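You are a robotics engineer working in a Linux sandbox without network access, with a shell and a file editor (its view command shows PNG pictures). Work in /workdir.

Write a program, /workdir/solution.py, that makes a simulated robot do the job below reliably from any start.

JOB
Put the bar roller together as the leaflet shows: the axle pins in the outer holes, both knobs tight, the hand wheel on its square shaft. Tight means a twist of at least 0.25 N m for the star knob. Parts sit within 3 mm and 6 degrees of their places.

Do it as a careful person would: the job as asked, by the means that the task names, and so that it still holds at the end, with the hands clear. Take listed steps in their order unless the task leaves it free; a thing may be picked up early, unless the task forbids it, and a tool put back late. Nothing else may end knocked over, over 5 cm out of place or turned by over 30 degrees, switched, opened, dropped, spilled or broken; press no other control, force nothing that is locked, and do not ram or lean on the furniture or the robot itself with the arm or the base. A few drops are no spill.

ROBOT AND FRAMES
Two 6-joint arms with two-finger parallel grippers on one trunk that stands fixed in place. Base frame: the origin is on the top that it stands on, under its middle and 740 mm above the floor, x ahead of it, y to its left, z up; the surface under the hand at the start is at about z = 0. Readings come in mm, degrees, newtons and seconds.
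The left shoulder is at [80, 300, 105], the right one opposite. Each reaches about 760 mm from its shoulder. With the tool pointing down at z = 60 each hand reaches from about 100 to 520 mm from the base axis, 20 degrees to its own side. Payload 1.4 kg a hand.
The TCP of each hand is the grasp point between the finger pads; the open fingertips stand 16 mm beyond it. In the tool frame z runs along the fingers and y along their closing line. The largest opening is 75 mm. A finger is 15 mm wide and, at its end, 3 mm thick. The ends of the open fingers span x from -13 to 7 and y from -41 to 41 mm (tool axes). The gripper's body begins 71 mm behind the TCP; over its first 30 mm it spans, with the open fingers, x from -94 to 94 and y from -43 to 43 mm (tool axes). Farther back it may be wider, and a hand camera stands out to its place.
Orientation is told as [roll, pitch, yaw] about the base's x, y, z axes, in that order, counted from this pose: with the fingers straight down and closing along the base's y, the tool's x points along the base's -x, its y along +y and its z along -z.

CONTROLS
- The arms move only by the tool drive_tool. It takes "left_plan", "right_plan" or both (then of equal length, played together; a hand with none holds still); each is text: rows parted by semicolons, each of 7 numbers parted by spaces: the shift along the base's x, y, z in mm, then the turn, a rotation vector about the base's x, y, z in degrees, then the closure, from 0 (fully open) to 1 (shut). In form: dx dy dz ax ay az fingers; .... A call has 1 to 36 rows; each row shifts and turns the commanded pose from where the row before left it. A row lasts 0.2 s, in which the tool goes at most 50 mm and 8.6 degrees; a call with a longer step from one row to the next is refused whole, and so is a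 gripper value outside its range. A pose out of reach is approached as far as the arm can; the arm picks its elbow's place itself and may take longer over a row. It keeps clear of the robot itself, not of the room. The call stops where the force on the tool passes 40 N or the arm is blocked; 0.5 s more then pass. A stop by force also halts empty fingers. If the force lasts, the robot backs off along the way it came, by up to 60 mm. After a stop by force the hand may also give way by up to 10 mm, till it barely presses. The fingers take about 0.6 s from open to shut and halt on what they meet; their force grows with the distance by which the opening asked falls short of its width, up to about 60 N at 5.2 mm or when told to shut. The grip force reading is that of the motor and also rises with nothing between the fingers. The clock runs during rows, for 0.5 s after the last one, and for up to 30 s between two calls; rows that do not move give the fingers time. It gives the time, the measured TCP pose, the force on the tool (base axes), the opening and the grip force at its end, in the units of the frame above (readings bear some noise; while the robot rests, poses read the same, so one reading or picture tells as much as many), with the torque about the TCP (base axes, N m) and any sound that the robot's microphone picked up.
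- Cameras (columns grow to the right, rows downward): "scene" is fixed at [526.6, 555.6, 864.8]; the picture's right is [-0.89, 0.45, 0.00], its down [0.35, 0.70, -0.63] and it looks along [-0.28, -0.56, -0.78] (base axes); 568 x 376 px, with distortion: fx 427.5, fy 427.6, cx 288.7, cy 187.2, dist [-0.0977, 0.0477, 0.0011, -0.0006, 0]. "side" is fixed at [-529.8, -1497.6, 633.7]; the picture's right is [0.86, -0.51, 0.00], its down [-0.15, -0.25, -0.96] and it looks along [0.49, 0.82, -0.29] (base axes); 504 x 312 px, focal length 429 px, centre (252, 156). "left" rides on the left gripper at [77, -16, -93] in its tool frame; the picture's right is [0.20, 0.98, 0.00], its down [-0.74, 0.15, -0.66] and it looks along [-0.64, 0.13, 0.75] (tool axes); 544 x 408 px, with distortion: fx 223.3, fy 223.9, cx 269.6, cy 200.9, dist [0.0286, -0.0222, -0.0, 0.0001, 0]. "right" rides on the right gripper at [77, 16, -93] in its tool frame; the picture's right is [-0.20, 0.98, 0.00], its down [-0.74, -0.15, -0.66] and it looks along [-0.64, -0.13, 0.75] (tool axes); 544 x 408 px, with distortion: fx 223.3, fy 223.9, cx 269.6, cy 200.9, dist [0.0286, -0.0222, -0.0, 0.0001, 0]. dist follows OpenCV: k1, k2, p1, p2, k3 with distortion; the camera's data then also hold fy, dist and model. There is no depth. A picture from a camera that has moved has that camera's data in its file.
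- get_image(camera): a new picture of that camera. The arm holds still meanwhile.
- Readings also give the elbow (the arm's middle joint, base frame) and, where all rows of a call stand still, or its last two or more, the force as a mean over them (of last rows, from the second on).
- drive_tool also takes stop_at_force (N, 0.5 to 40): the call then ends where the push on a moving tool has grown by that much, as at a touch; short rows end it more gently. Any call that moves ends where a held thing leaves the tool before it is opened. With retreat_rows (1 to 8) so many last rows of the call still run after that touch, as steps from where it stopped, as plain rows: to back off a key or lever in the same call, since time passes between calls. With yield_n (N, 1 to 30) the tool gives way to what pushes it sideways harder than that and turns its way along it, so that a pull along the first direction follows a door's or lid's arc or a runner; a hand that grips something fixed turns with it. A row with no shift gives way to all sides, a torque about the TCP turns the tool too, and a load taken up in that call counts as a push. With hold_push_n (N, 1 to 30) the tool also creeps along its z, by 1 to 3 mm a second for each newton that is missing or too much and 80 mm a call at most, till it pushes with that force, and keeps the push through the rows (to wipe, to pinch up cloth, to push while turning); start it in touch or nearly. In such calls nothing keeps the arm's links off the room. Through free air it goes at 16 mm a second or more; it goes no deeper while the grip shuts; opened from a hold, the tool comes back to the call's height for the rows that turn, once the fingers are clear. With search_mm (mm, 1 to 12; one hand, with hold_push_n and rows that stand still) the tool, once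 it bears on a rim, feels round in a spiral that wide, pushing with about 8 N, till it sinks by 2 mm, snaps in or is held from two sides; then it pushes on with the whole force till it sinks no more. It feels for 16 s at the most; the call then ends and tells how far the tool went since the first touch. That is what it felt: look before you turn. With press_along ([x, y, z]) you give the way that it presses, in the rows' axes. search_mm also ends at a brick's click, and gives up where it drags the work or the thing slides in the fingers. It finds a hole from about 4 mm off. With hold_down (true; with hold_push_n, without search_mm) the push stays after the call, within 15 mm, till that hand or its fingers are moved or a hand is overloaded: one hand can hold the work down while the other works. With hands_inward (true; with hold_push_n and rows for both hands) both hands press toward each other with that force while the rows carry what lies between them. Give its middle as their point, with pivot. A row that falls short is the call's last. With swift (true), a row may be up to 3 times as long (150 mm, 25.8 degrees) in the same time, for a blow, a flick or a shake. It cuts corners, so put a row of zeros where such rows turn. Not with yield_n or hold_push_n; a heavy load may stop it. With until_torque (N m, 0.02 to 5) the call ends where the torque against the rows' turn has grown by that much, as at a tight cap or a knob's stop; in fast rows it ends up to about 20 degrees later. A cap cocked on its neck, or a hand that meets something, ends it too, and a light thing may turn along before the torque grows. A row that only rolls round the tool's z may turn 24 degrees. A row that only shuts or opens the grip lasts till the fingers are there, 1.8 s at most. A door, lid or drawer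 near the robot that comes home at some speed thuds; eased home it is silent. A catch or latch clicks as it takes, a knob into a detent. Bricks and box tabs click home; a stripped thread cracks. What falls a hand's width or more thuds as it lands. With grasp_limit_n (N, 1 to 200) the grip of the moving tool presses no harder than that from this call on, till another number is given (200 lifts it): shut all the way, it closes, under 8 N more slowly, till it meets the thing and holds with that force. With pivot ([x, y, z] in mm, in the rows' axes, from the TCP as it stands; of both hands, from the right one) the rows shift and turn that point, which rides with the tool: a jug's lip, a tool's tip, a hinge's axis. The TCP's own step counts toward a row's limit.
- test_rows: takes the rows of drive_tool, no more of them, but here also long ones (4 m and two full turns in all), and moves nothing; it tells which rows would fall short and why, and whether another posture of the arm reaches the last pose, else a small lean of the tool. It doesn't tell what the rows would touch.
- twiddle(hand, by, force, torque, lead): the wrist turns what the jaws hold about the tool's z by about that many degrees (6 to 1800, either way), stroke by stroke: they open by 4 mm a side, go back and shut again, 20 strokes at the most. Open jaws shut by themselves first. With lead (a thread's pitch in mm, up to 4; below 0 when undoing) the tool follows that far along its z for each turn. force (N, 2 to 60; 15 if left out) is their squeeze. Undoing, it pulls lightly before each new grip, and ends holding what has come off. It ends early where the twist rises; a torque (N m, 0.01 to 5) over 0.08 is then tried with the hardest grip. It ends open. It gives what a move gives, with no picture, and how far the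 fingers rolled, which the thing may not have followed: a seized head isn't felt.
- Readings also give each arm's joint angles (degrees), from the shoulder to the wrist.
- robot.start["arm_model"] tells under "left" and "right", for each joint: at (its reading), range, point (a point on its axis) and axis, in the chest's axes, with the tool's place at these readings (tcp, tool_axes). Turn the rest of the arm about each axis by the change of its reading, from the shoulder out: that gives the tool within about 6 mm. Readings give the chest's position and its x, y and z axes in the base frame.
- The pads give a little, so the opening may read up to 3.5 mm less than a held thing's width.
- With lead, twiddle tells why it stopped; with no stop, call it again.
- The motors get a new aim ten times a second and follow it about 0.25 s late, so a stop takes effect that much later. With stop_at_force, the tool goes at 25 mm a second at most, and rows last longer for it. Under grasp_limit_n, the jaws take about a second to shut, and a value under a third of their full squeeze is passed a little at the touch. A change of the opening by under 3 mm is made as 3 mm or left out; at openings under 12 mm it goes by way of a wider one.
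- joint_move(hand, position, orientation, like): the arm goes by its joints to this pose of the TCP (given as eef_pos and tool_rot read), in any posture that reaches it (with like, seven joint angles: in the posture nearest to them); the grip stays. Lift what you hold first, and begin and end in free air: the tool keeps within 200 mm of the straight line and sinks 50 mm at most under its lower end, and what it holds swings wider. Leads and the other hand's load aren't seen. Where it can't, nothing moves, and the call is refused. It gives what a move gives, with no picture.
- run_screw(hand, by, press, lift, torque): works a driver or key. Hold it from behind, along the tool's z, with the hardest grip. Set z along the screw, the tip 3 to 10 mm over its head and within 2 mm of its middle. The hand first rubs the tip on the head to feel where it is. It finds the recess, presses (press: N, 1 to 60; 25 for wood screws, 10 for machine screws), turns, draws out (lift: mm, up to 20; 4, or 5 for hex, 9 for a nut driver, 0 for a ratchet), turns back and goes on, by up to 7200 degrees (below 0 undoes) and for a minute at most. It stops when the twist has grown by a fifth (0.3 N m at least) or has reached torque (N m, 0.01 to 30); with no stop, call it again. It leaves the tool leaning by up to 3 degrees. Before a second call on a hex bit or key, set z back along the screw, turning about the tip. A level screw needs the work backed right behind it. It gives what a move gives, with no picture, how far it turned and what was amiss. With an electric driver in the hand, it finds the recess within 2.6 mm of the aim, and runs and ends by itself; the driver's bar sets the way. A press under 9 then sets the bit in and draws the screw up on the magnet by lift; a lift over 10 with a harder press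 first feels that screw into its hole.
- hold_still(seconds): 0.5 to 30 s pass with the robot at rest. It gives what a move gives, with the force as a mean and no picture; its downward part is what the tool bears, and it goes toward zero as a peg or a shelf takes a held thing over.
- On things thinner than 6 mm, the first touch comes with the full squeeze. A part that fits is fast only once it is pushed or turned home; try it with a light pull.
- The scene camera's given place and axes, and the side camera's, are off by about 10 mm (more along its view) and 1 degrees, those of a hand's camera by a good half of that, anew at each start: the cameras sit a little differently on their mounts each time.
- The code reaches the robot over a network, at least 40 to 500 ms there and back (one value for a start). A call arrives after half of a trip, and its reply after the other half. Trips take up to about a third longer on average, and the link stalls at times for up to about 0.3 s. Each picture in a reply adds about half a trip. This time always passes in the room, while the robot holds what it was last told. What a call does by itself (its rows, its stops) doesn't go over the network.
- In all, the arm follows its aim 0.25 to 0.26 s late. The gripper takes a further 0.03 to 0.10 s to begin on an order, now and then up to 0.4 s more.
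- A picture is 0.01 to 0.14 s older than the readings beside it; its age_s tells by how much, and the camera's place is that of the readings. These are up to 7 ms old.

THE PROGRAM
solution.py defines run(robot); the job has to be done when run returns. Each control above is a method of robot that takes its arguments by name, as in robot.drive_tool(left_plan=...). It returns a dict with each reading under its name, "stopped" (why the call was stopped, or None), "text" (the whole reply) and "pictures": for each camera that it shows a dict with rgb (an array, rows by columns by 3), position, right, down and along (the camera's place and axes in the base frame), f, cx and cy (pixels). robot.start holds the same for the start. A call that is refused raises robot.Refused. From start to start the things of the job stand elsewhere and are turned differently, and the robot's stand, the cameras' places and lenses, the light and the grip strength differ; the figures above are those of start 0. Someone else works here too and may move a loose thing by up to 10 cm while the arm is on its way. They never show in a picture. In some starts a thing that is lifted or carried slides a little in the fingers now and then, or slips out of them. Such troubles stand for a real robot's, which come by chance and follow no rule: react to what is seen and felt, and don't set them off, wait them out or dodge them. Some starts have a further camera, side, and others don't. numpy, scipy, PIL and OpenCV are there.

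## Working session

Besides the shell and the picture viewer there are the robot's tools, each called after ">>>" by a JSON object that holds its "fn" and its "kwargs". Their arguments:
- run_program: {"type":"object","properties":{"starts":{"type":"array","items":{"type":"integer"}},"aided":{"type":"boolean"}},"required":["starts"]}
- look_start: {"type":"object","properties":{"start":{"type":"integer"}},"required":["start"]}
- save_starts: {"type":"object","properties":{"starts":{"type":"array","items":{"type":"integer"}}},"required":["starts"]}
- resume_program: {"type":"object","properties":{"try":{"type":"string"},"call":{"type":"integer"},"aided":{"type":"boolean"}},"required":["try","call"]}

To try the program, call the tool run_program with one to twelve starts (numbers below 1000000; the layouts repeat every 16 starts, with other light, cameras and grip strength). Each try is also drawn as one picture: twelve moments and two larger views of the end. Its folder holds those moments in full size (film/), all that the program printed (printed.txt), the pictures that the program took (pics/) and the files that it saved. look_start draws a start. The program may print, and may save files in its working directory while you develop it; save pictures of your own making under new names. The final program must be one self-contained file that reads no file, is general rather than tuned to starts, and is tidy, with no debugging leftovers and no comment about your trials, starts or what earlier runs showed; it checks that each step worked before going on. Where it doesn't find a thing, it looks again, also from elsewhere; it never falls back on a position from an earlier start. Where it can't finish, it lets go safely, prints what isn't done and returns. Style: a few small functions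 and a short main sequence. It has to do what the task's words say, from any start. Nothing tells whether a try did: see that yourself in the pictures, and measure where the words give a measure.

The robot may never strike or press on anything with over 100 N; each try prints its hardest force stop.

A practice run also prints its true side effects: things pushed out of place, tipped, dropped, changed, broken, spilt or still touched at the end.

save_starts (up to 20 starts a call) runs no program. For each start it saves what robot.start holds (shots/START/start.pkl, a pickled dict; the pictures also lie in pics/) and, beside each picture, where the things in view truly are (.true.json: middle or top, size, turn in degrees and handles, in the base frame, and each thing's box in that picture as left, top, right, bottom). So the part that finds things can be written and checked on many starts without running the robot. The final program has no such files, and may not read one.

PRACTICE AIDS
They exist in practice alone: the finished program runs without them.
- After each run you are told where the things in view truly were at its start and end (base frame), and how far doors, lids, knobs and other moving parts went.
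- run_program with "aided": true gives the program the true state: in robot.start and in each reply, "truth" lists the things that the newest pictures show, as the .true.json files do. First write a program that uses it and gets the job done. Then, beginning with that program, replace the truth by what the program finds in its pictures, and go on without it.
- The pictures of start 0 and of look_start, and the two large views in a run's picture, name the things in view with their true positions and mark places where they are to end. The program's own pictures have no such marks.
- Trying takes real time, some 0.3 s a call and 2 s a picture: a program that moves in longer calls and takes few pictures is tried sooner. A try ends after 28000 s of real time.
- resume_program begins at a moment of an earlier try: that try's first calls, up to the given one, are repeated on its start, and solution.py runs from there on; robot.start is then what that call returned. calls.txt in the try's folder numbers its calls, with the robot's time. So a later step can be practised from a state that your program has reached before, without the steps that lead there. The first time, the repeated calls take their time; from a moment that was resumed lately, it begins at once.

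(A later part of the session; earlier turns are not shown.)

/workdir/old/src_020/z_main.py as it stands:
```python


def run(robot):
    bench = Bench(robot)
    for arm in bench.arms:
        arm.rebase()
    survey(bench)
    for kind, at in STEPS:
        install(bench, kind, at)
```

```bash
cd /workdir && wc -l src/* && cat build.py && cat src/a_head.py src/e_arm.py
```

```text
  152 src/a_head.py
  194 src/b_shapes.py
  157 src/c_view.py
   65 src/d_belief.py
  155 src/e_arm.py
  133 src/f_find.py
  110 src/g_room.py
  127 src/h_plan.py
  332 src/i_work.py
   10 src/z_main.py
 1435 total
import glob,sys
def source(extra=()):
    return ''.join(open(f).read() for f in sorted(glob.glob('/workdir/src/*.py')))+''.join('\n'+open(f).read() for f in extra)
if __name__=='__main__':
    open('/workdir/solution.py','w').write(source(sys.argv[1:]).rstrip()+'\n')
"""Assembles the bar roller: pins, idle rollers, drive roller, cover, knobs, hand wheel.

Lengths are in mm. A pose is a 4x4 matrix; a part's frame has its origin under its foot, z up.
Each arm calibrates itself on the machine's base with its hand camera. Parts are found by
colour, measured by fitting their edges, and measured again in the hand before they are set in.
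"""
from collections import namedtuple
from functools import cache, cached_property
from itertools import product

import cv2
import numpy as np
from scipy.linalg import block_diag
from scipy.ndimage import gaussian_filter1d
from scipy.spatial import ConvexHull, KDTree
from scipy.spatial.transform import Rotation

inv, norm, rad = np.linalg.inv, np.linalg.norm, np.radians
X, Y, Z = np.eye(3)
dice = np.random.default_rng(0)


class Trouble(Exception):
    """A step did not work."""


# ---------------------------------------------------------------- poses

def turn(axis, angle):
    """Pose(s) turned by angle (radians, may be an array) about axis 0, 1 or 2."""
    c, s = np.cos(angle), np.sin(angle)
    out = np.zeros(np.shape(angle) + (4, 4))
    i, j = (axis + 1) % 3, (axis + 2) % 3
    out[..., axis, axis] = out[..., 3, 3] = 1
    out[..., i, i], out[..., i, j], out[..., j, i], out[..., j, j] = c, -s, s, c
    return out


def shift(x=0.0, y=0.0, z=0.0):
    out = np.eye(4)
    out[:3, 3] = x, y, z
    return out


def pose_of(step):
    """Pose from a shift and a rotation vector."""
    out = shift(*step[:3])
    out[:3, :3] = cv2.Rodrigues(np.array(step[3:], float))[0]
    return out


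def step_of(pose):
    return np.r_[pose[:3, 3], Rotation.from_matrix(pose[:3, :3]).as_rotvec()]


def steps_along(poses):
    """Shifts and rotation vectors (degrees), in the base's axes, from each pose to the next."""
    turns = Rotation.from_matrix(poses[1:, :3, :3] @ poses[:-1, :3, :3].transpose(0, 2, 1))
    return np.c_[np.diff(poses[:, :3, 3], axis=0), turns.as_rotvec(degrees=True)]


def carry(pose, points):
    """Points under a pose; under several poses, one set of points for each."""
    moved = np.asarray(points, float) @ np.swapaxes(pose[..., :3, :3], -1, -2)
    return moved + (pose[:3, 3] if pose.ndim == 2 else pose[..., None, :3, 3])


def unit(v):
    return v / (norm(v, axis=-1, keepdims=True) + 1e-12)


def wrap(angle, period=2 * np.pi):
    return (angle + period / 2) % period - period / 2


def yaw_of(pose):
    return np.arctan2(pose[1, 0], pose[0, 0])


def lean_of(pose):
    """Degrees between a pose's z and the vertical."""
    return np.degrees(np.arccos(np.clip(pose[2, 2], -1, 1)))


def spread(*sigmas):
    """Covariance from three deviations in mm and three in degrees."""
    return np.diag(np.r_[sigmas[:3], rad(sigmas[3:])] ** 2)


def slopes(function, at, h=1e-4):
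    """Value and Jacobian of a vector function."""
    value = function(at)
    return value, np.array([(function(at + d) - value) / h for d in h * np.eye(len(at))]).T


DOWN = turn(1, np.pi)


class Chain:
    """Closed-form kinematics of one arm, from the robot's own arm model."""

    def __init__(self, start, hand):
        model, used = start["arm_model"][hand], [0, 1, 3, 4, 5, 6]
        q = rad(model["at"])[used]
        point = np.array(model["point"])[used] + [0, 0, start["chest position"][2]]
        axis = np.array(model["axis"])[used]
        tcp = np.array(model["tcp"]) + [0, 0, start["chest position"][2]]
        self.low, self.high = rad(model["range"])[used].T
        self.sign = np.sign(axis[0, 2])
        self.foot = np.array([*point[0, :2], point[1, 2]])
        self.shoulder = norm(point[1, :2] - point[0, :2])
        self.upper, self.fore = norm(point[2] - point[1]), norm(point[3] - point[2])
        self.bend = np.arccos((point[3] - point[2])[2] / self.fore) - q[1] - q[2]
        wrist = point[4] + axis[4] * (axis[4] @ (point[5] - point[4]))
        self.neck = norm(wrist - point[3])
        self.tip = DOWN @ shift(*(np.array(model["tool_axes"]) @ (tcp - wrist)))

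    def links(self, q):
        """Frames of the upper arm, forearm, wrist and tool for joint angles (..., 6)."""
        q = np.moveaxis(np.asarray(q), -1, 0)
        upper = shift(*self.foot) @ turn(2, self.sign * q[0]) @ shift(self.shoulder) @ turn(1, q[1])
        fore = upper @ shift(z=self.upper) @ turn(1, q[2] + self.bend)
        wrist = fore @ shift(z=self.fore) @ turn(1, q[3] - self.bend - np.pi) @ shift(z=-self.neck)
        tool = wrist @ turn(0, self.sign * (np.pi / 2 - q[4])) @ turn(2, -self.sign * q[5])
        return upper, fore, wrist, tool @ self.tip

    def tool(self, q):
        return self.links(q)[3]

    def joints(self, tool):
        """Joint angles for tool pose(s); NaN where out of reach."""
        wrist = tool @ inv(self.tip)
        d = wrist[..., :3, 3] - self.foot
        azimuth = np.arctan2(d[..., 1], d[..., 0])
        m = turn(2, -azimuth) @ wrist
        pitch = np.arctan2(m[..., 0, 2], m[..., 2, 2])
        side = -np.arcsin(np.clip(m[..., 1, 2], -1, 1))
        roll = np.arctan2(m[..., 1, 0], m[..., 1, 1])
        r = np.hypot(d[..., 0], d[..., 1]) - self.shoulder + self.neck * np.sin(pitch)
        z = d[..., 2] + self.neck * np.cos(pitch)
        cosine = (r * r + z * z - self.upper ** 2 - self.fore ** 2) / (2 * self.upper * self.fore)
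        elbow = np.arccos(np.where(np.abs(cosine) < 1, cosine, np.nan))
        lift = np.arctan2(r, z) - np.arctan2(self.fore * np.sin(elbow), self.upper + self.fore * cosine)
        return np.stack([self.sign * azimuth, lift, elbow - self.bend,
                         wrap(np.pi + pitch - lift - elbow + self.bend),
                         np.pi / 2 - self.sign * side, -self.sign * roll], -1)

    def margin(self, q):
        """Degrees to the nearest joint limit; negative where out of reach."""
        return np.degrees(np.nan_to_num(np.minimum(q - self.low, self.high - q), nan=-1).min(-1))



# ---------------------------------------------------------------- arms

ZEROS = np.eye(6) * rad(1.5) ** 2
PLAY = np.diag(rad([0.12, 0.12, 0.12, 0.15, 0.15, 0.12]) ** 2)
DRAG = rad([0.15, 0.7, 0.5, 0.45, 0.4, 0.25])


class Arm:
    """One arm: its readings, its calibration and its moves."""

    def __init__(self, robot, belief, hand):
        self.robot, self.belief, self.hand = robot, belief, hand
        self.chain = Chain(robot.start, hand)
        self.error = belief.block(ZEROS)
        self.play = belief.block(PLAY)
        self.mount_error = belief.block(spread(5, 5, 5, 0.4, 0.4, 0.4))
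        self.reply, self.table_tone = robot.start, None
        self.q = self.aim = self.played = self.chain.joints(self.told())
        self.sag, self.drag = np.zeros(6), DRAG
        self.closure, self.hover = 0.0, 0.0
        self.task = self.load = self.hold = self.width = None
        self.mount = inv(self.told()) @ View(robot.start["pictures"][hand]).told

    def told(self):
        """The tool's pose as the robot last read it."""
        pose = shift(*self.reply[self.hand + "_eef_pos"])
        pose[:3, :3] = Rotation.from_euler("xyz", self.reply[self.hand + "_tool_rot"], degrees=True).as_matrix()
        return pose @ DOWN

    def pose(self, state=None, q=None):
        """The tool's true pose, now or at the joint readings q."""
        state = self.belief.mean if state is None else state
        return self.chain.tool((self.q if q is None else q) + state[self.error] + state[self.play])

    def lens(self, state=None):
        """The camera's true pose in the tool frame."""
        state = self.belief.mean if state is None else state
        return self.mount @ pose_of(state[self.mount_error])

    def note(self, q):
        """Turns to another posture; the farther it is from the last, the less the old play counts."""
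        self.belief.fade(self.play, np.exp(-norm(q - self.played) / rad(25)), PLAY)
        self.played = q

    @property
    def opening(self):
        return self.reply[self.hand + "_opening"]

    def joints(self, tool):
        """The joint readings at which the tool truly has this pose (or these poses)."""
        return self.chain.joints(tool) - self.belief.mean[self.error] - self.belief.mean[self.play]

    def take(self, reply):
        self.reply = reply
        self.q = self.chain.joints(self.told())
        self.note(self.q)

    def rows(self, path, speed):
        """Rows that carry the command through these joint angles, at so many mm a row."""
        poses = [self.chain.tool(self.aim)]
        for a, b in zip([self.aim, *path], path):
            fine = steps_along(self.chain.tool(np.linspace(a, b, 11)))
            count = 10 * max(norm(fine[:, :3], axis=1).max() / speed, norm(fine[:, 3:], axis=1).max() / 7.5)
            poses += list(self.chain.tool(np.linspace(a, b, int(count) + 2)[1:]))
        return steps_along(np.array(poses))

    def plan(self, rows):
        return {self.hand + "_plan": ";".join(" ".join(f"{v:.4f}" for v in (*row, self.closure)) for row in rows)}

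    def permits(self, tools):
        """Whether the robot, which keeps clear of itself, lets the tool go through these poses with some room."""
        q = self.joints(tools) + rad([0, 0, 1.2, 0, 0, 0])
        rows = steps_along(self.chain.tool(np.r_[np.linspace(self.aim, q[0], 8), q[1:]]))
        return "would fall short" not in self.robot.test_rows(**self.plan(rows))["text"]

    def drive(self, path, speed=35, rest=0, **options):
        """Sends the command through these joint angles. Returns why it was stopped, if it was."""
        rows, stopped = np.r_[self.rows(path, speed), np.zeros((rest, 6))], None
        for first in range(0, len(rows), 36):
            self.take(self.robot.drive_tool(**self.plan(rows[first:first + 36]), **options))
            stopped = self.reply["stopped"]
            if stopped:
                break
        self.aim = self.q if stopped or norm(path[-1] - self.q) > rad(9) else path[-1]
        if self.load and self.opening < self.width - 5:
            part, self.load, self.sag = self.load, None, np.zeros(6)
            part.lose()
            raise Trouble(f"the {part.kind} slipped out of the fingers")
        return stopped

    def rebase(self):
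        """In free air: makes sure that the robot's command is where this program takes it to be."""
        pose = self.chain.tool(self.aim)
        angles = Rotation.from_matrix((pose @ DOWN)[:3, :3]).as_euler("xyz", degrees=True)
        self.take(self.robot.joint_move(hand=self.hand, position=pose[:3, 3].tolist(), orientation=angles.tolist()))

    def grip(self, opening):
        self.closure = float(np.clip(1 - opening / 75, 0, 1))
        self.drive([self.aim])

    def glide(self, goal, speed=12, learn=True, **options):
        """Moves the tool along a straight line, leading each joint by its sag and its friction."""
        before, here = self.q, self.pose()
        step = step_of(inv(here) @ goal)
        parts = np.linspace(0, 1, int(norm(step[:3]) / 15 + norm(step[3:]) / rad(12)) + 2)
        path = self.joints(np.array([here @ pose_of(part * step) for part in parts]))
        if not np.isfinite(path).all():
            raise Trouble("a pose is out of reach")
        moving, way = np.abs(path[-1] - before) > rad(0.02), np.sign(np.diff(path, axis=0))
        aims = np.where(moving, path[1:] + self.sag + way * self.drag, self.aim)
        stopped = self.drive(list(np.clip(aims, self.chain.low + 0.005, self.chain.high - 0.005)), speed, **options)
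        if learn and not stopped:
            miss = np.clip(path[-1] - self.q, -0.02, 0.02) * moving
            self.sag = self.sag + 0.35 * miss
            self.drag = np.clip(self.drag + 0.12 * miss * way[-1], 0.4 * DRAG, 2 * DRAG)
        return stopped

    def back_off(self):
        """Lifts the tool straight to the height from which it came down."""
        if self.pose()[2, 3] < self.hover - 5:
            self.glide(shift(z=self.hover - self.pose()[2, 3]) @ self.pose(), learn=bool(self.load))

    def settle(self, goal, point=(0, 0, 0), within=0.5):
        """Glides until a point of the tool is where the goal puts it; its height counts less."""
        for attempt in range(8):
            miss = carry(self.pose(), point) - carry(goal, point)
            off = max(norm(miss[:2]), abs(miss[2]) / 4, 50 * norm(step_of(inv(goal) @ self.pose())[3:]))
            if off < within * (1 + attempt / 10):
                break
            self.glide(goal)

    def view(self, picture):
        view = View(picture)
        view.arm, view.q = self, self.chain.joints(view.told @ inv(self.mount))
        view.gripper = gripper_shape(round(self.opening))
        self.note(view.q)
        return view

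    def look(self):
        self.belief.fade(self.error, 0.9999, ZEROS)
        return self.view(self.robot.get_image(camera=self.hand)["pictures"][self.hand])

    def learn_camera(self, views):
        """Learns the camera's place from the fingers in these pictures, and the table's colour."""
        fingers, tones = lambda x: inv(self.lens(x)), []
        for view in views:
            fit = view.fit(view.gripper, fingers(self.belief.mean), self.belief.doubt(fingers))
            if fit and fit.support > 0.55 and fit.surprise < 5:
                self.belief.learn(fingers, fit)
            pixels = view.pixels(carry(inv(view.told), GRID[48:170:4, 90:420:4]))
            column, row = pixels[view.inside(pixels) & (pixels[..., 1] < 140)].astype(int).T
            tones.append(view.tone[row, column])
        self.table_tone = np.median(np.concatenate(tones), 0)
```

```bash
cd /workdir && cat src/g_room.py src/h_plan.py
```

```text
# ---------------------------------------------------------------- keeping clear

CORNER, EXTENT, TILE = np.array([-160, -680]), np.array([900, 1200]), 1.5
STAND = Shape().bar(52, 0, 110, GREY).bar(30, 0, 700, GREY, (-10, 0))
STAND.bar(35, 0, 75, GREY, (60, 300)).bar(35, 0, 75, GREY, (60, -300))
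WRIST = np.array([(0, 0, -45), (0, 0, 0), (45, 0, 0), (35, 0, 45), (0, 0, 74)])
LINK = np.outer(np.arange(0, 260, 42), Z)


def heights(solids, grow):
    """A map of the highest point over each tile, of the table and these solids grown by so much."""
    top = np.full((EXTENT / TILE).astype(int), np.float32(grow))
    top[[0, -1]] = top[:, [0, -1]] = 9999
    for pose, corners, planes in solids:
        corners, planes = carry(pose, corners)[:, :2] - CORNER, planes @ inv(pose)
        low, high = (np.clip(edge / TILE, 0, top.shape).astype(int)
                     for edge in (corners.min(0) - grow, corners.max(0) + grow + TILE))
        x, y = (CORNER[k] + TILE * (np.arange(low[k], high[k]) + 0.5) for k in (0, 1))
        ceiling, floor = np.inf, -np.inf
        for a, b, c, d in planes:
            z = (grow - d - a * x[:, None] - b * y) / (max(c, 1e-4) if c > -1e-4 else c)
            ceiling, floor = (np.minimum(ceiling, z), floor) if c > -1e-4 else (ceiling, np.maximum(floor, z))
        patch = top[low[0]:high[0], low[1]:high[1]]
        np.maximum(patch, np.where(ceiling > floor, ceiling, 0), out=patch)
    return top


def limbs(arm, q):
    """Middles of the balls, 40 mm in radius, that hold the upper arm, the forearm with the wrist, and the hand."""
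    upper, fore, wrist, tool = arm.chain.links(q + arm.belief.mean[arm.error])
    hand = carry(tool, [(x, y, -85) for x in (-75, -20, 35, 85) for y in (-35, 35)] + [(0, 0, -20)])
    return carry(upper, LINK), np.concatenate([carry(fore, LINK), carry(wrist, WRIST)], -2), hand


def self_gap(arm, q, points):
    """For each posture, how far these points of the tool keep from the arm's own upper arm."""
    upper, _, _, tool = arm.chain.links(q)
    own = carry(inv(upper) @ tool, points)
    return norm(own - np.clip(own, (14, 0, 0), (14, 0, 264)), axis=-1).min(-1, initial=999) - 38


class Room:
    """What one arm has to keep clear of, as things stand now."""

    def __init__(self, bench, arm, without=None, to_come=()):
        self.arm, self.maps = arm, {}
        other = next(a for a in bench.arms if a is not arm)
        self.other = KDTree(np.concatenate(limbs(other, other.q)))
        things = [(t.shape, t.pose()) for t in bench.things if t.known and t not in (without, arm.load)]
        self.solids = [(pose, corners, planes) for shape, pose in [(STAND, np.eye(4)), *things, *to_come]
                       for corners, planes, _ in shape.solids]

    def above(self, points, grow):
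        """Whether each set of points keeps this far from the things."""
        if grow not in self.maps:
            self.maps[grow] = heights(self.solids, grow)
        tiles = np.clip((points[..., :2] - CORNER) / TILE, 0, np.array(self.maps[grow].shape) - 1).astype(int)
        return (points[..., 2] > self.maps[grow][tiles[..., 0], tiles[..., 1]]).all(-1)

    def free(self, q, opening, near, far, load=np.zeros((0, 3))):
        """For each posture, whether the fingers and the load keep near mm clear, and the rest far mm."""
        good = self.arm.chain.margin(q) > 3
        q, tool = q[good], self.arm.pose(q=q[good])
        skin = gripper_shape(round(opening)).skin
        tips = np.r_[skin[skin[:, 2] > -30], load]
        body = np.r_[skin[skin[:, 2] <= -30], CAMERA.skin * [1, np.sign(self.arm.mount[1, 3]), 1]][::2]
        _, fore, hand = limbs(self.arm, q)
        good[good] = (self.above(carry(tool, tips), near) & self.above(carry(tool, body), far) & self.above(fore, 48)
                      & (self.other.query(np.concatenate([fore, hand], 1))[0].min(1, initial=999) > 105)
                      & (self_gap(self.arm, q, body) > far - 15) & (self_gap(self.arm, q, load) > far / 2))
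        return good

    def route(self, goal):
        """Postures through which the arm reaches the goal well clear of everything."""
        arm, rise = self.arm, rad([0, -1, 0, 0.3, 0, 0])
        load = carry(inv(arm.pose()) @ arm.load.pose(), arm.load.shape.skin) if arm.load else np.zeros((0, 3))
        raised = lambda q, by: np.minimum(q + by * rise, arm.chain.high - rad(4))
        folded = lambda q: np.r_[q[0], PARK[1:5], q[5]]
        routes = [[raised(arm.q, a), raised(goal, b), goal] for a, b in sorted(product((0, 6, 14, 26), repeat=2), key=sum)]
        routes += [[raised(arm.q, a), folded(arm.q), folded(goal), raised(goal, a), goal] for a in (0, 14)]
        for near, far in ((16, 26), (7, 12), (2.5, 7)):
            for route in routes:
                path = np.concatenate([np.linspace(a, b, int(np.degrees(norm(b - a)) / 1.5) + 2)
                                       for a, b in zip([arm.q, *route], route)])
                tool = arm.pose(q=path)[:, :3, 3]
                ends = np.minimum(norm(tool - tool[0], axis=1), norm(tool - tool[-1], axis=1)) < 25
                if self.free(path[~ends], arm.opening, near, far, load).all() \
                        and (near < 5 or self.free(path[ends], arm.opening, 2.5, 7, load).all()):
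                    return route
        raise Trouble("no clear way for the arm")


PARK = rad([0, -30, 110, 80, 90, 0])


def travel(bench, arm, goal):
    """Takes an arm through free air to a posture."""
    route = Room(bench, arm).route(goal)
    route = [b + arm.sag for a, b in zip([arm.q, *route], route) if norm(b - a) > 1e-6]
    if route and arm.drive(route, rest=1):
        raise Trouble("the arm met something on its way")
    arm.hover = arm.pose(q=goal)[2, 3]


def park(bench, arm):
    arm.back_off()
    travel(bench, arm, PARK)
    arm.rebase()
    arm.task = None


# ---------------------------------------------------------------- choosing a grasp

# How high on the base a part belongs, how far above that it first meets anything, the turns it may have there,
# and how it is held: the grasp point on the part and in the tool frame, the width, and the turns of the fingers.
Job = namedtuple("Job", "height stroke turns point pad width holds")
ROUND = range(0, 360, 15)
JOBS = {
    "pin": Job(12, 16, ROUND, 56 * Z, 0 * Z, 12, ROUND),
    "idle roller": Job(28, 52, ROUND, 19.5 * Z, 0 * Z, 44, ROUND),
    "drive roller": Job(13, 15, ROUND, 68 * Z, 0 * Z, 15, ROUND),
    "cover": Job(60, 54, [0], 15 * X + 27 * Z, 0 * Z, 41, (0, 180)),
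    "knob": Job(68, 7.6, ROUND, 20 * Z, 0 * Z, 35, range(18, 360, 36)),
    "wheel": Job(94, 20, range(0, 360, 90), 16 * Z, 11 * Z - 3 * X, 28, range(45, 360, 90)),
}
Plan = namedtuple("Plan", "cost part arm grasp seat stroke")
SPARE, RELEASE, SWEEP = 16, 9, 120
AWKWARD, DETOUR = 4, 1.5


def strain(room, tools, rise, opening):
    """How awkward each tool pose is, to come down to from so much higher; inf where it cannot be."""
    arm = room.arm
    q, high = arm.joints(tools), arm.joints(shift(z=rise) @ tools)
    good = room.free(q, opening, 2.5, 7)
    good[good] = room.free(high[good], opening, 7, 10)
    q, high, cost = q[good], high[good], np.full(len(tools), np.inf)
    lever = norm((carry(arm.chain.links(q)[2], WRIST[-1:])[:, 0] - tools[good, :3, 3])[:, :2], axis=1)
    margin = np.minimum(arm.chain.margin(q), arm.chain.margin(high))
    cost[good] = (lever / 80 + np.clip(1 - margin / 10, 0, 1) + np.abs(q[:, 5]) / 5 + np.abs(q[:, 1]) / 3
                  + 0.7 * ~room.free(q, opening, 2.5, 12) + 0.5 * ~room.free(q, opening, 2.5, 26))
    return cost


def rise_over(part, pose, grasp, stroke=0):
    """How far the tool has to rise for the fingers to be well above a part, and the part out of its seat."""
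    return max(carry(pose, part.shape.skin)[:, 2].max() + 28 - (pose @ grasp)[2, 3], 35, stroke + 15)


def grasps_of(part, pose, tilt, holds):
    """Tool poses in the part's frame, raised a little where the fingers would touch the table."""
    job = JOBS[part.kind]
    grasps = shift(*job.point) @ turn(2, rad(holds)) @ turn(1, -rad(tilt)) @ DOWN @ shift(*-job.pad)
    ends = [(x, y * (job.width + SPARE + 5) / 2, 14.7) for x in (-6, 6) for y in (-1, 1)]
    lift = np.clip(3.5 - carry(pose @ grasps, ends)[..., 2].min(1), 0, 13.5)
    grasps[:, :3, 3] += np.outer(lift, pose[2, :3])
    return grasps


def ways(rooms, part, pose, seats, stroke):
    """Plans to take a part from a pose to one of the seats, the best first.

    rooms holds, for each arm, its room with the part and without it.
    """
    job, plans = JOBS[part.kind], []
    for (full, empty), tilt in product(rooms, range(-40, 46, 5) if lean_of(pose) < 20 else range(-105, 106, 5)):
        grasps = grasps_of(part, pose, tilt, ROUND if part.kind == "knob" and not stroke else job.holds)
        picks = strain(full, pose @ grasps, rise_over(part, pose, grasps[0]), job.width + SPARE)
        for k in np.argsort(picks)[:4]:
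            if picks[k] < min([plan.cost + 1 for plan in plans], default=np.inf):
                costs = strain(empty, seats @ grasps[k], rise_over(part, seats[0], grasps[k], stroke), job.width + RELEASE)
                if part.kind == "knob" and stroke:
                    costs = np.mean([np.roll(costs, n) for n in range(SWEEP // ROUND.step + 1)], 0)
                plans += [Plan(picks[k] + 1.5 * costs[n], part, full.arm, grasps[k], seats[n], stroke)
                          for n in np.argsort(costs)[:2] if costs[n] < np.inf]
    return sorted(plans, key=lambda plan: plan.cost)


def first_permitted(plans):
    """The first of the plans that the robot would carry out, or None."""
    refused = []
    for plan in plans:
        part, pose, grasp = plan.part, plan.part.pose(), plan.grasp
        sweep = turn(2, -rad(range(0, SWEEP + 1 if part.kind == "knob" and plan.stroke else 1, 30)))
        ends = [np.array([shift(z=rise_over(part, pose, grasp)) @ pose, pose]) @ grasp,
                np.r_[[shift(z=rise_over(part, plan.seat, grasp, plan.stroke)) @ plan.seat], plan.seat @ sweep] @ grasp]
        for tools in ends:
            if any(arm is plan.arm and norm(tool - tools[1]) < 0.01 for arm, tool in refused):
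                break
            if not plan.arm.permits(tools):
                refused.append((plan.arm, tools[1]))
                break
        else:
            return plan
    return None


def free_spots(room, part, lying):
    """Poses in which a part could rest on the table, upright or lying, the handiest first."""
    job = JOBS[part.kind]
    places = [shift(x, y) for x in range(170, 460, 40) for y in range(-460, 341, 40)]
    rests = turn(2, rad(range(0, 360, 30 if len(job.turns) == 1 else 360))) @ shift(-job.point[0])
    if lying:
        rests = np.r_[rests, turn(2, rad(range(0, 360, 45))) @ RESTS[part.kind][-1][0]]
    spots = (np.array(places)[:, None] @ rests).reshape(-1, 4, 4)
    spots = spots[room.above(carry(spots, part.shape.skin) + 27 * Z, 26)]
    reach = np.hypot(spots[:, 0, 3] - 60, np.abs(spots[:, 1, 3]) - 300)
    return spots[np.argsort(np.abs(reach - 290) + np.abs(spots[:, 1, 3]) / 4 + 150 * dice.random(len(spots)))]


def rooms_of(bench, part, to_come=()):
    return [(Room(bench, arm, None, to_come), Room(bench, arm, part, to_come)) for arm in bench.arms]


def choose(bench, parts, seats, to_come=()):
    """Plans to take one of the parts to one of the seats or, if that is awkward, to a better spot first.

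    to_come lists shapes, with their poses, that will stand in the way by the time the part is set in.
    """
    rooms, stroke = {part: rooms_of(bench, part, to_come) for part in parts}, JOBS[parts[0].kind].stroke
    direct = [plan for part in parts for plan in ways(rooms[part], part, part.pose(), seats, stroke)]
    best = first_permitted(sorted(direct, key=lambda plan: plan.cost))
    cost = best.cost if best else np.inf
    for part in parts:
        now, later = rooms_of(bench, part), [(empty, empty) for _, empty in rooms[part]]
        for n, spot in enumerate(free_spots(later[0][0], part, lean_of(part.pose()) > 20)[:60]):
            if cost < AWKWARD + n / 8:
                break
            onward = min([plan.cost + DETOUR for plan in ways(later, part, spot, seats, stroke)], default=np.inf)
            if onward < cost:
                relay = first_permitted(ways(now, part, part.pose(), spot @ turn(2, rad(JOBS[part.kind].turns)), 0))
                if relay and onward + relay.cost / 4 < cost:
                    best, cost = relay, onward + relay.cost / 4
    if not best:
        raise Trouble(f"the {parts[0].kind} cannot be reached")
    return best
```

```bash
cd /workdir && cat src/i_work.py src/z_main.py
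```

```text
# ---------------------------------------------------------------- looking

SURVEY = rad([(-7, -1, 82, 79, 88, 39), (-11, -11, 82, 79, 84, 80), (1, -19, 99, 81, 85, 77),
              (19, -11, 82, 79, 84, 80), (25, -11, 86, 80, 90, 0), (53, -13, 92, 81, 93, -37),
              (59, -19, 99, 81, 95, -77), (38, 0, 80, 77, 93, -82), (-5, -12, 88, 80, 90, -75)])
SEATED = spread(0.4, 0.4, 1, 0.5, 1, 3)
HELD, SLID = spread(0.7, 0.6, 1, 0.7, 1, 2), spread(1.5, 0.6, 1.5, 0.7, 2.5, 2)
IN_BLOCK = [shift(x, 0, 5) for x in (-20, -65)]


def confirmed(bench, thing, views):
    """Whether the pictures show a thing where it is thought to be."""
    return np.mean([bench.measure(view, thing) for view in bench.best_views(thing, views)[:4]] or [0]) > 0.4


def find_in_block(bench, pin, views):
    block, = bench.all("block")
    for place in IN_BLOCK:
        if block.known and not any(other.known and norm((other.pose() - block.pose() @ place)[:3, 3]) < 10
                                   for other in bench.all("pin")):
            pin.put(place, spread(0.7, 0.7, 0.3, 1, 1, 1), block)
            pin.known = confirmed(bench, pin, views)
            if pin.known:
                break
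    return pin.known


def survey(bench):
    """Looks over the whole table with both hands, and finds whatever is not where it was known to be."""
    views = []
    for arm in bench.arms:
        for q in SURVEY:
            arm.drive([q], rest=1)
            views.append(arm.look())
        arm.drive([PARK], rest=1)
        arm.learn_camera(views[-len(SURVEY):])
    if not bench.base.known and not bench.find(bench.base, views, spread(20, 20, 0.3, 0.1, 0.1, 5)):
        raise Trouble("the machine's base is not to be seen")
    for thing in bench.things[1:]:
        thing.known = thing.known and (thing.parent is not None or confirmed(bench, thing, views))
    for thing in bench.things[1:]:
        if not thing.known and not (thing.kind == "pin" and find_in_block(bench, thing, views)):
            bench.find(thing, views)


def evidence(bench, view, part, *place):
    """Puts a part at a place, and tells how much the picture speaks for that."""
    part.put(*place)
    fit = bench.fit(view, part)
    return (fit.support - 0.4) * fit.count - fit.surprise ** 2 / 4 if fit else -99


def measure_load(bench, view, arm):
    """Measures the held part, allowing for its having slid or swung in the fingers; tells whether it is seen."""
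    part, down, in_hand = arm.load, -arm.pose()[2, :3] * [1, 0, 1], (arm, (0, 0, 0))
    for swings in ([0], range(-30, 31, 6)):
        holds = [shift(*(drop * down)) @ turn(1, rad(swing)) @ arm.hold for drop in range(-4, 21, 4) for swing in swings]
        scores = [evidence(bench, view, part, hold, SLID, *in_hand) for hold in holds]
        if max(scores) > max(evidence(bench, view, part, arm.hold, HELD, *in_hand), 5) + 5:
            part.put(holds[np.argmax(scores)], SLID, *in_hand)
            if bench.measure(view, part):
                arm.hold = inv(arm.pose()) @ part.pose()
                return True
        part.put(arm.hold, HELD, *in_hand)
        if bench.measure(view, part):
            return True
    return False


def review(bench, arm, part):
    """Takes a picture, and measures the machine and the part in it; tells whether the part was seen."""
    view = arm.look()
    for thing in bench.things:
        if thing.parent is bench.base:
            bench.belief.fade(thing.block, 0.9, SEATED)
        if thing is not part and thing.known and (bench.base in (thing, thing.parent) or thing is part.parent):
            bench.measure(view, thing)
    return measure_load(bench, view, arm) if part is arm.load else bench.measure(view, part)


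def check(bench, arm, part):
    """Like review, but insists on seeing the part."""
    if not review(bench, arm, part) and not review(bench, arm, part):
        if part is not arm.load:
            part.lose()
        raise Trouble(f"the {part.kind} is not where it should be")


def measure_square(bench):
    """Looks closely at the drive roller's square, and returns its turn on the base."""
    roller, = bench.all("drive roller")
    seat = shift(*DRIVE_HOLE, JOBS[roller.kind].height)
    tools = bench.base.pose() @ seat @ shift(z=125) @ turn(2, rad(ROUND)) @ turn(1, -rad(15)) @ DOWN
    costs = [strain(Room(bench, arm), tools, 5, 75) for arm in bench.arms]
    k, n = np.unravel_index(np.argmin(costs), np.shape(costs))
    arm = bench.arms[k]
    arm.grip(60)
    travel(bench, arm, arm.joints(tools[n]))
    review(bench, arm, roller)
    view, poses = arm.look(), seat @ turn(2, rad(range(0, 90, 6)))
    scores = [evidence(bench, view, roller, pose, SEATED, bench.base) for pose in poses]
    roller.put(poses[np.argmax(scores)], SEATED, bench.base)
    bench.measure(view, roller)
    park(bench, arm)
    return yaw_of(inv(bench.base.pose()) @ roller.pose())


# ---------------------------------------------------------------- handling parts

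TWIST = 0.5


def take_hold(arm, part):
    job = JOBS[part.kind]
    arm.grip(0)
    if abs(arm.opening - job.width + 1) > 5:
        raise Trouble(f"the fingers missed the {part.kind}")
    held = inv(arm.pose()) @ part.pose()
    arm.load, arm.hold, arm.width = part, shift(y=-carry(held, job.point)[1]) @ held, arm.opening
    part.put(arm.hold, HELD, arm, (0, 0, 0))


def release(arm, seat, parent, spare=RELEASE):
    """Opens the hand over a seat, which is given in the parent's frame."""
    part = arm.load
    turned = yaw_of(inv(parent.pose() @ seat if parent else seat) @ part.pose())
    part.put(seat @ turn(2, turned), SEATED if parent else ON_TABLE / 4, parent)
    arm.load, arm.sag = None, np.zeros(6)
    arm.drive([arm.q])
    arm.grip(JOBS[part.kind].width + spare)


def pick(bench, plan):
    part, arm = plan.part, plan.arm
    arm.task = part
    grasp = lambda rise: shift(z=rise) @ part.pose() @ plan.grasp
    rise = rise_over(part, part.pose(), plan.grasp, plan.stroke if part.parent is bench.base else 0)
    arm.grip(JOBS[part.kind].width + SPARE)
    travel(bench, arm, arm.joints(grasp(rise)))
    if not part.parent:
        part.put(part.pose(), ON_TABLE / 2)
    for height in (rise, 0, 0):
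        check(bench, arm, part)
        arm.settle(grasp(height), within=0.6 + height / 20)
    take_hold(arm, part)
    review(bench, arm, part)
    arm.back_off()
    check(bench, arm, part)


def height_over(bench, part, seat):
    return (inv(bench.base.pose()) @ part.pose() - seat)[2, 3]


def set_in(bench, arm, seat, stroke, slack):
    """Lowers the held part to within slack of its seat step by step; where it meets a rim, lifts it and aims anew."""
    part, look = arm.load, check if stroke else review
    height = lambda: height_over(bench, part, seat)
    tool = lambda rise: aside @ bench.base.pose() @ shift(z=rise) @ seat @ inv(part.pose()) @ arm.pose()
    foot = lambda: carry(inv(arm.pose()), part.pose()[:3, 3])
    aside, misses = np.eye(4), 0
    travel(bench, arm, arm.joints(tool(rise_over(part, seat, inv(arm.hold), stroke))))
    for rise in (10, 3, 3):
        look(bench, arm, part)
        arm.settle(tool(stroke + rise), foot())
    while height() > 1:
        before = height()
        arm.glide(tool(max(before - 7, -4)), speed=3, learn=False)
        look(bench, arm, part)
        if before - height() < 1.5:
            if height() < slack:
                break
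            misses += 1
            if misses > 16:
                raise Trouble(f"the {part.kind} does not go in")
            aside = shift(*(0.8 * max(misses - 2, 0) ** 0.5 * carry(turn(2, 2.4 * misses), X)))
            rise = height() + 4
            arm.glide(tool(rise), learn=False)
            look(bench, arm, part)
            arm.settle(tool(rise), foot())


def knob_pose(bench, knob, seat, angle, rise=0):
    """The seat's pose at the knob's present height, turned clockwise by so many degrees."""
    return bench.base.pose() @ seat @ shift(z=height_over(bench, knob, seat) + rise) @ turn(2, -rad(angle))


def start_thread(bench, arm, seat, stroke):
    """Sets the held knob on its stud and turns it until a light pull no longer lifts it."""
    knob = arm.load
    for _ in range(4):
        set_in(bench, arm, seat, stroke, stroke + 2.5)
        arm.glide(knob_pose(bench, knob, seat, SWEEP, -2) @ inv(arm.hold), learn=False)
        before = height_over(bench, knob, seat)
        arm.glide(knob_pose(bench, knob, seat, SWEEP, 7) @ inv(arm.hold), learn=False)
        if height_over(bench, knob, seat) - before < 3:
            return seat @ shift(z=before)
    raise Trouble("the knob does not catch its thread")


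def tighten(bench, knob, seats):
    """Turns a knob down stroke by stroke, until the twist holds it still on the cover."""
    plan = first_permitted(ways(rooms_of(bench, knob), knob, knob.pose(), seats, JOBS[knob.kind].stroke))
    if not plan:
        raise Trouble("the knob cannot be reached")
    arm, seat = plan.arm, inv(bench.base.pose()) @ plan.seat
    tool = lambda angle, rise=0: knob_pose(bench, knob, seat, angle, rise) @ plan.grasp
    arm.task = knob
    arm.grip(JOBS[knob.kind].width + SPARE)
    travel(bench, arm, arm.joints(tool(0, 35)))
    check(bench, arm, knob)
    arm.settle(tool(0, 35), within=2)
    for _ in range(30):
        arm.glide(tool(0), learn=False)
        review(bench, arm, knob)
        arm.settle(tool(0), within=1.2)
        take_hold(arm, knob)
        before = arm.pose()
        stopped = arm.glide(tool(SWEEP), learn=False, until_torque=TWIST)
        turned, height = abs(yaw_of(arm.pose() @ inv(before))), height_over(bench, knob, seat)
        release(arm, seat @ shift(z=height), bench.base, SPARE)
        if stopped and "torque" in stopped and turned < rad(15) and height < 3:
            return park(bench, arm)
    raise Trouble("the knob does not get tight")


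def put_down(bench, arm, seat, stroke):
    """Sets the held part into a seat on the machine or, with no stroke, on a spot of the table."""
    part, place = arm.load, inv(bench.base.pose()) @ seat
    if not stroke:
        set_in(bench, arm, place, 0, 30)
        release(arm, seat, None)
    else:
        if part.kind == "knob":
            place = start_thread(bench, arm, place, stroke)
        else:
            set_in(bench, arm, place, stroke, 2.5)
        release(arm, place, bench.base)
    review(bench, arm, part)
    arm.back_off()
    check(bench, arm, part)
    park(bench, arm)


def move(bench, plan):
    pick(bench, plan)
    put_down(bench, plan.arm, plan.seat, plan.stroke)


def look_below(bench, arm, part):
    """Looks whether a part that was lost over the machine has sunk straight down on it."""
    last, loose = inv(bench.base.pose()) @ part.pose(), spread(2, 2, 1.5, 2, 2, 4)
    if bench.base.shape.holds(last[:3, 3] * [1, 1, 0] + 5 * Z, 0):
        view, upright = arm.look(), shift(*last[:2, 3]) @ turn(2, yaw_of(last))
        poses = [shift(z=z) @ upright for z in np.arange(JOBS[part.kind].height, max(last[2, 3], 95) + 6, 3)]
        scores = [evidence(bench, view, part, pose, loose, bench.base) for pose in poses]
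        part.put(poses[np.argmax(scores)], loose, bench.base)
        if max(scores) < 10 or not bench.measure(view, part):
            part.lose()


def stand_down(bench):
    """Frees both hands safely and parks the arms."""
    for arm in bench.arms:
        part = arm.load
        if arm.task and not arm.task.known:
            look_below(bench, arm, arm.task)
        if part and part.home:
            release(arm, inv(bench.base.pose()) @ part.pose(), bench.base, SPARE)
        elif part:
            arm.back_off()
            room, grasp = Room(bench, arm), inv(arm.hold)
            spots = free_spots(room, part, part.kind in ("pin", "drive roller"))
            spots = (spots[:60, None] @ turn(2, rad(JOBS[part.kind].turns))).reshape(-1, 4, 4)
            put_down(bench, arm, spots[strain(room, spots @ grasp, 50, JOBS[part.kind].width + RELEASE).argmin()], 0)
        elif 2 < arm.opening and arm.closure == 1:
            arm.grip(arm.opening + RELEASE)
        park(bench, arm)


# ---------------------------------------------------------------- the job

STEPS = [*(("pin", at) for at in PIN_HOLES), *(("idle roller", at) for at in PIN_HOLES), ("drive roller", DRIVE_HOLE),
         ("cover", (0, 0)), *(("knob", at) for at in (*STUDS, STUDS[0])), ("wheel", DRIVE_HOLE)]


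def seats_of(bench, kind, at, yaw=0):
    return bench.base.pose() @ shift(*at, JOBS[kind].height) @ turn(2, yaw + rad(JOBS[kind].turns))


def make_way(bench):
    """Moves aside any knob that the half-built machine would shut in."""
    to_come = [(SHAPES[kind], seats_of(bench, kind, at)[0]) for kind, at in STEPS[:6]]
    for knob in bench.all("knob"):
        if knob.known:
            seats = min((seats_of(bench, "knob", at) for at in STUDS), key=lambda s: norm((s[0] - knob.pose())[:3, 3]))
            plan = choose(bench, [knob], seats, to_come)
            if not plan.stroke:
                move(bench, plan)
    return True


def install(bench, kind, at):
    """Does the next move towards having a part in its place; tells whether it is there."""
    job, parts = JOBS[kind], [part for part in bench.all(kind) if part.known]
    for part in parts:
        off = (inv(seats_of(bench, kind, at)[0]) @ part.pose())[:3, 3]
        if part.parent is bench.base and norm(off[:2]) < 3 and off[2] < 3 + job.stroke * (kind == "knob"):
            part.home = True
            if kind == "knob":
                tighten(bench, part, seats_of(bench, kind, at))
            return True
    loose = [part for part in parts if not part.home]
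    if not loose:
        raise Trouble(f"no {kind} is to be seen")
    move(bench, choose(bench, loose, seats_of(bench, kind, at, measure_square(bench) if kind == "wheel" else 0)))
    return False


def persist(bench, step, *arguments):
    """Repeats a step until it reports success, taking a new look at the table after each mishap."""
    for _ in range(10):
        try:
            if step(bench, *arguments):
                return
        except Trouble as trouble:
            print(trouble)
            stand_down(bench)
            survey(bench)
    raise Trouble("it keeps going wrong")


def run(robot):
    bench = Bench(robot)
    for arm in bench.arms:
        arm.rebase()
    survey(bench)
    persist(bench, make_way)
    for kind, at in STEPS:
        persist(bench, install, kind, at)
```

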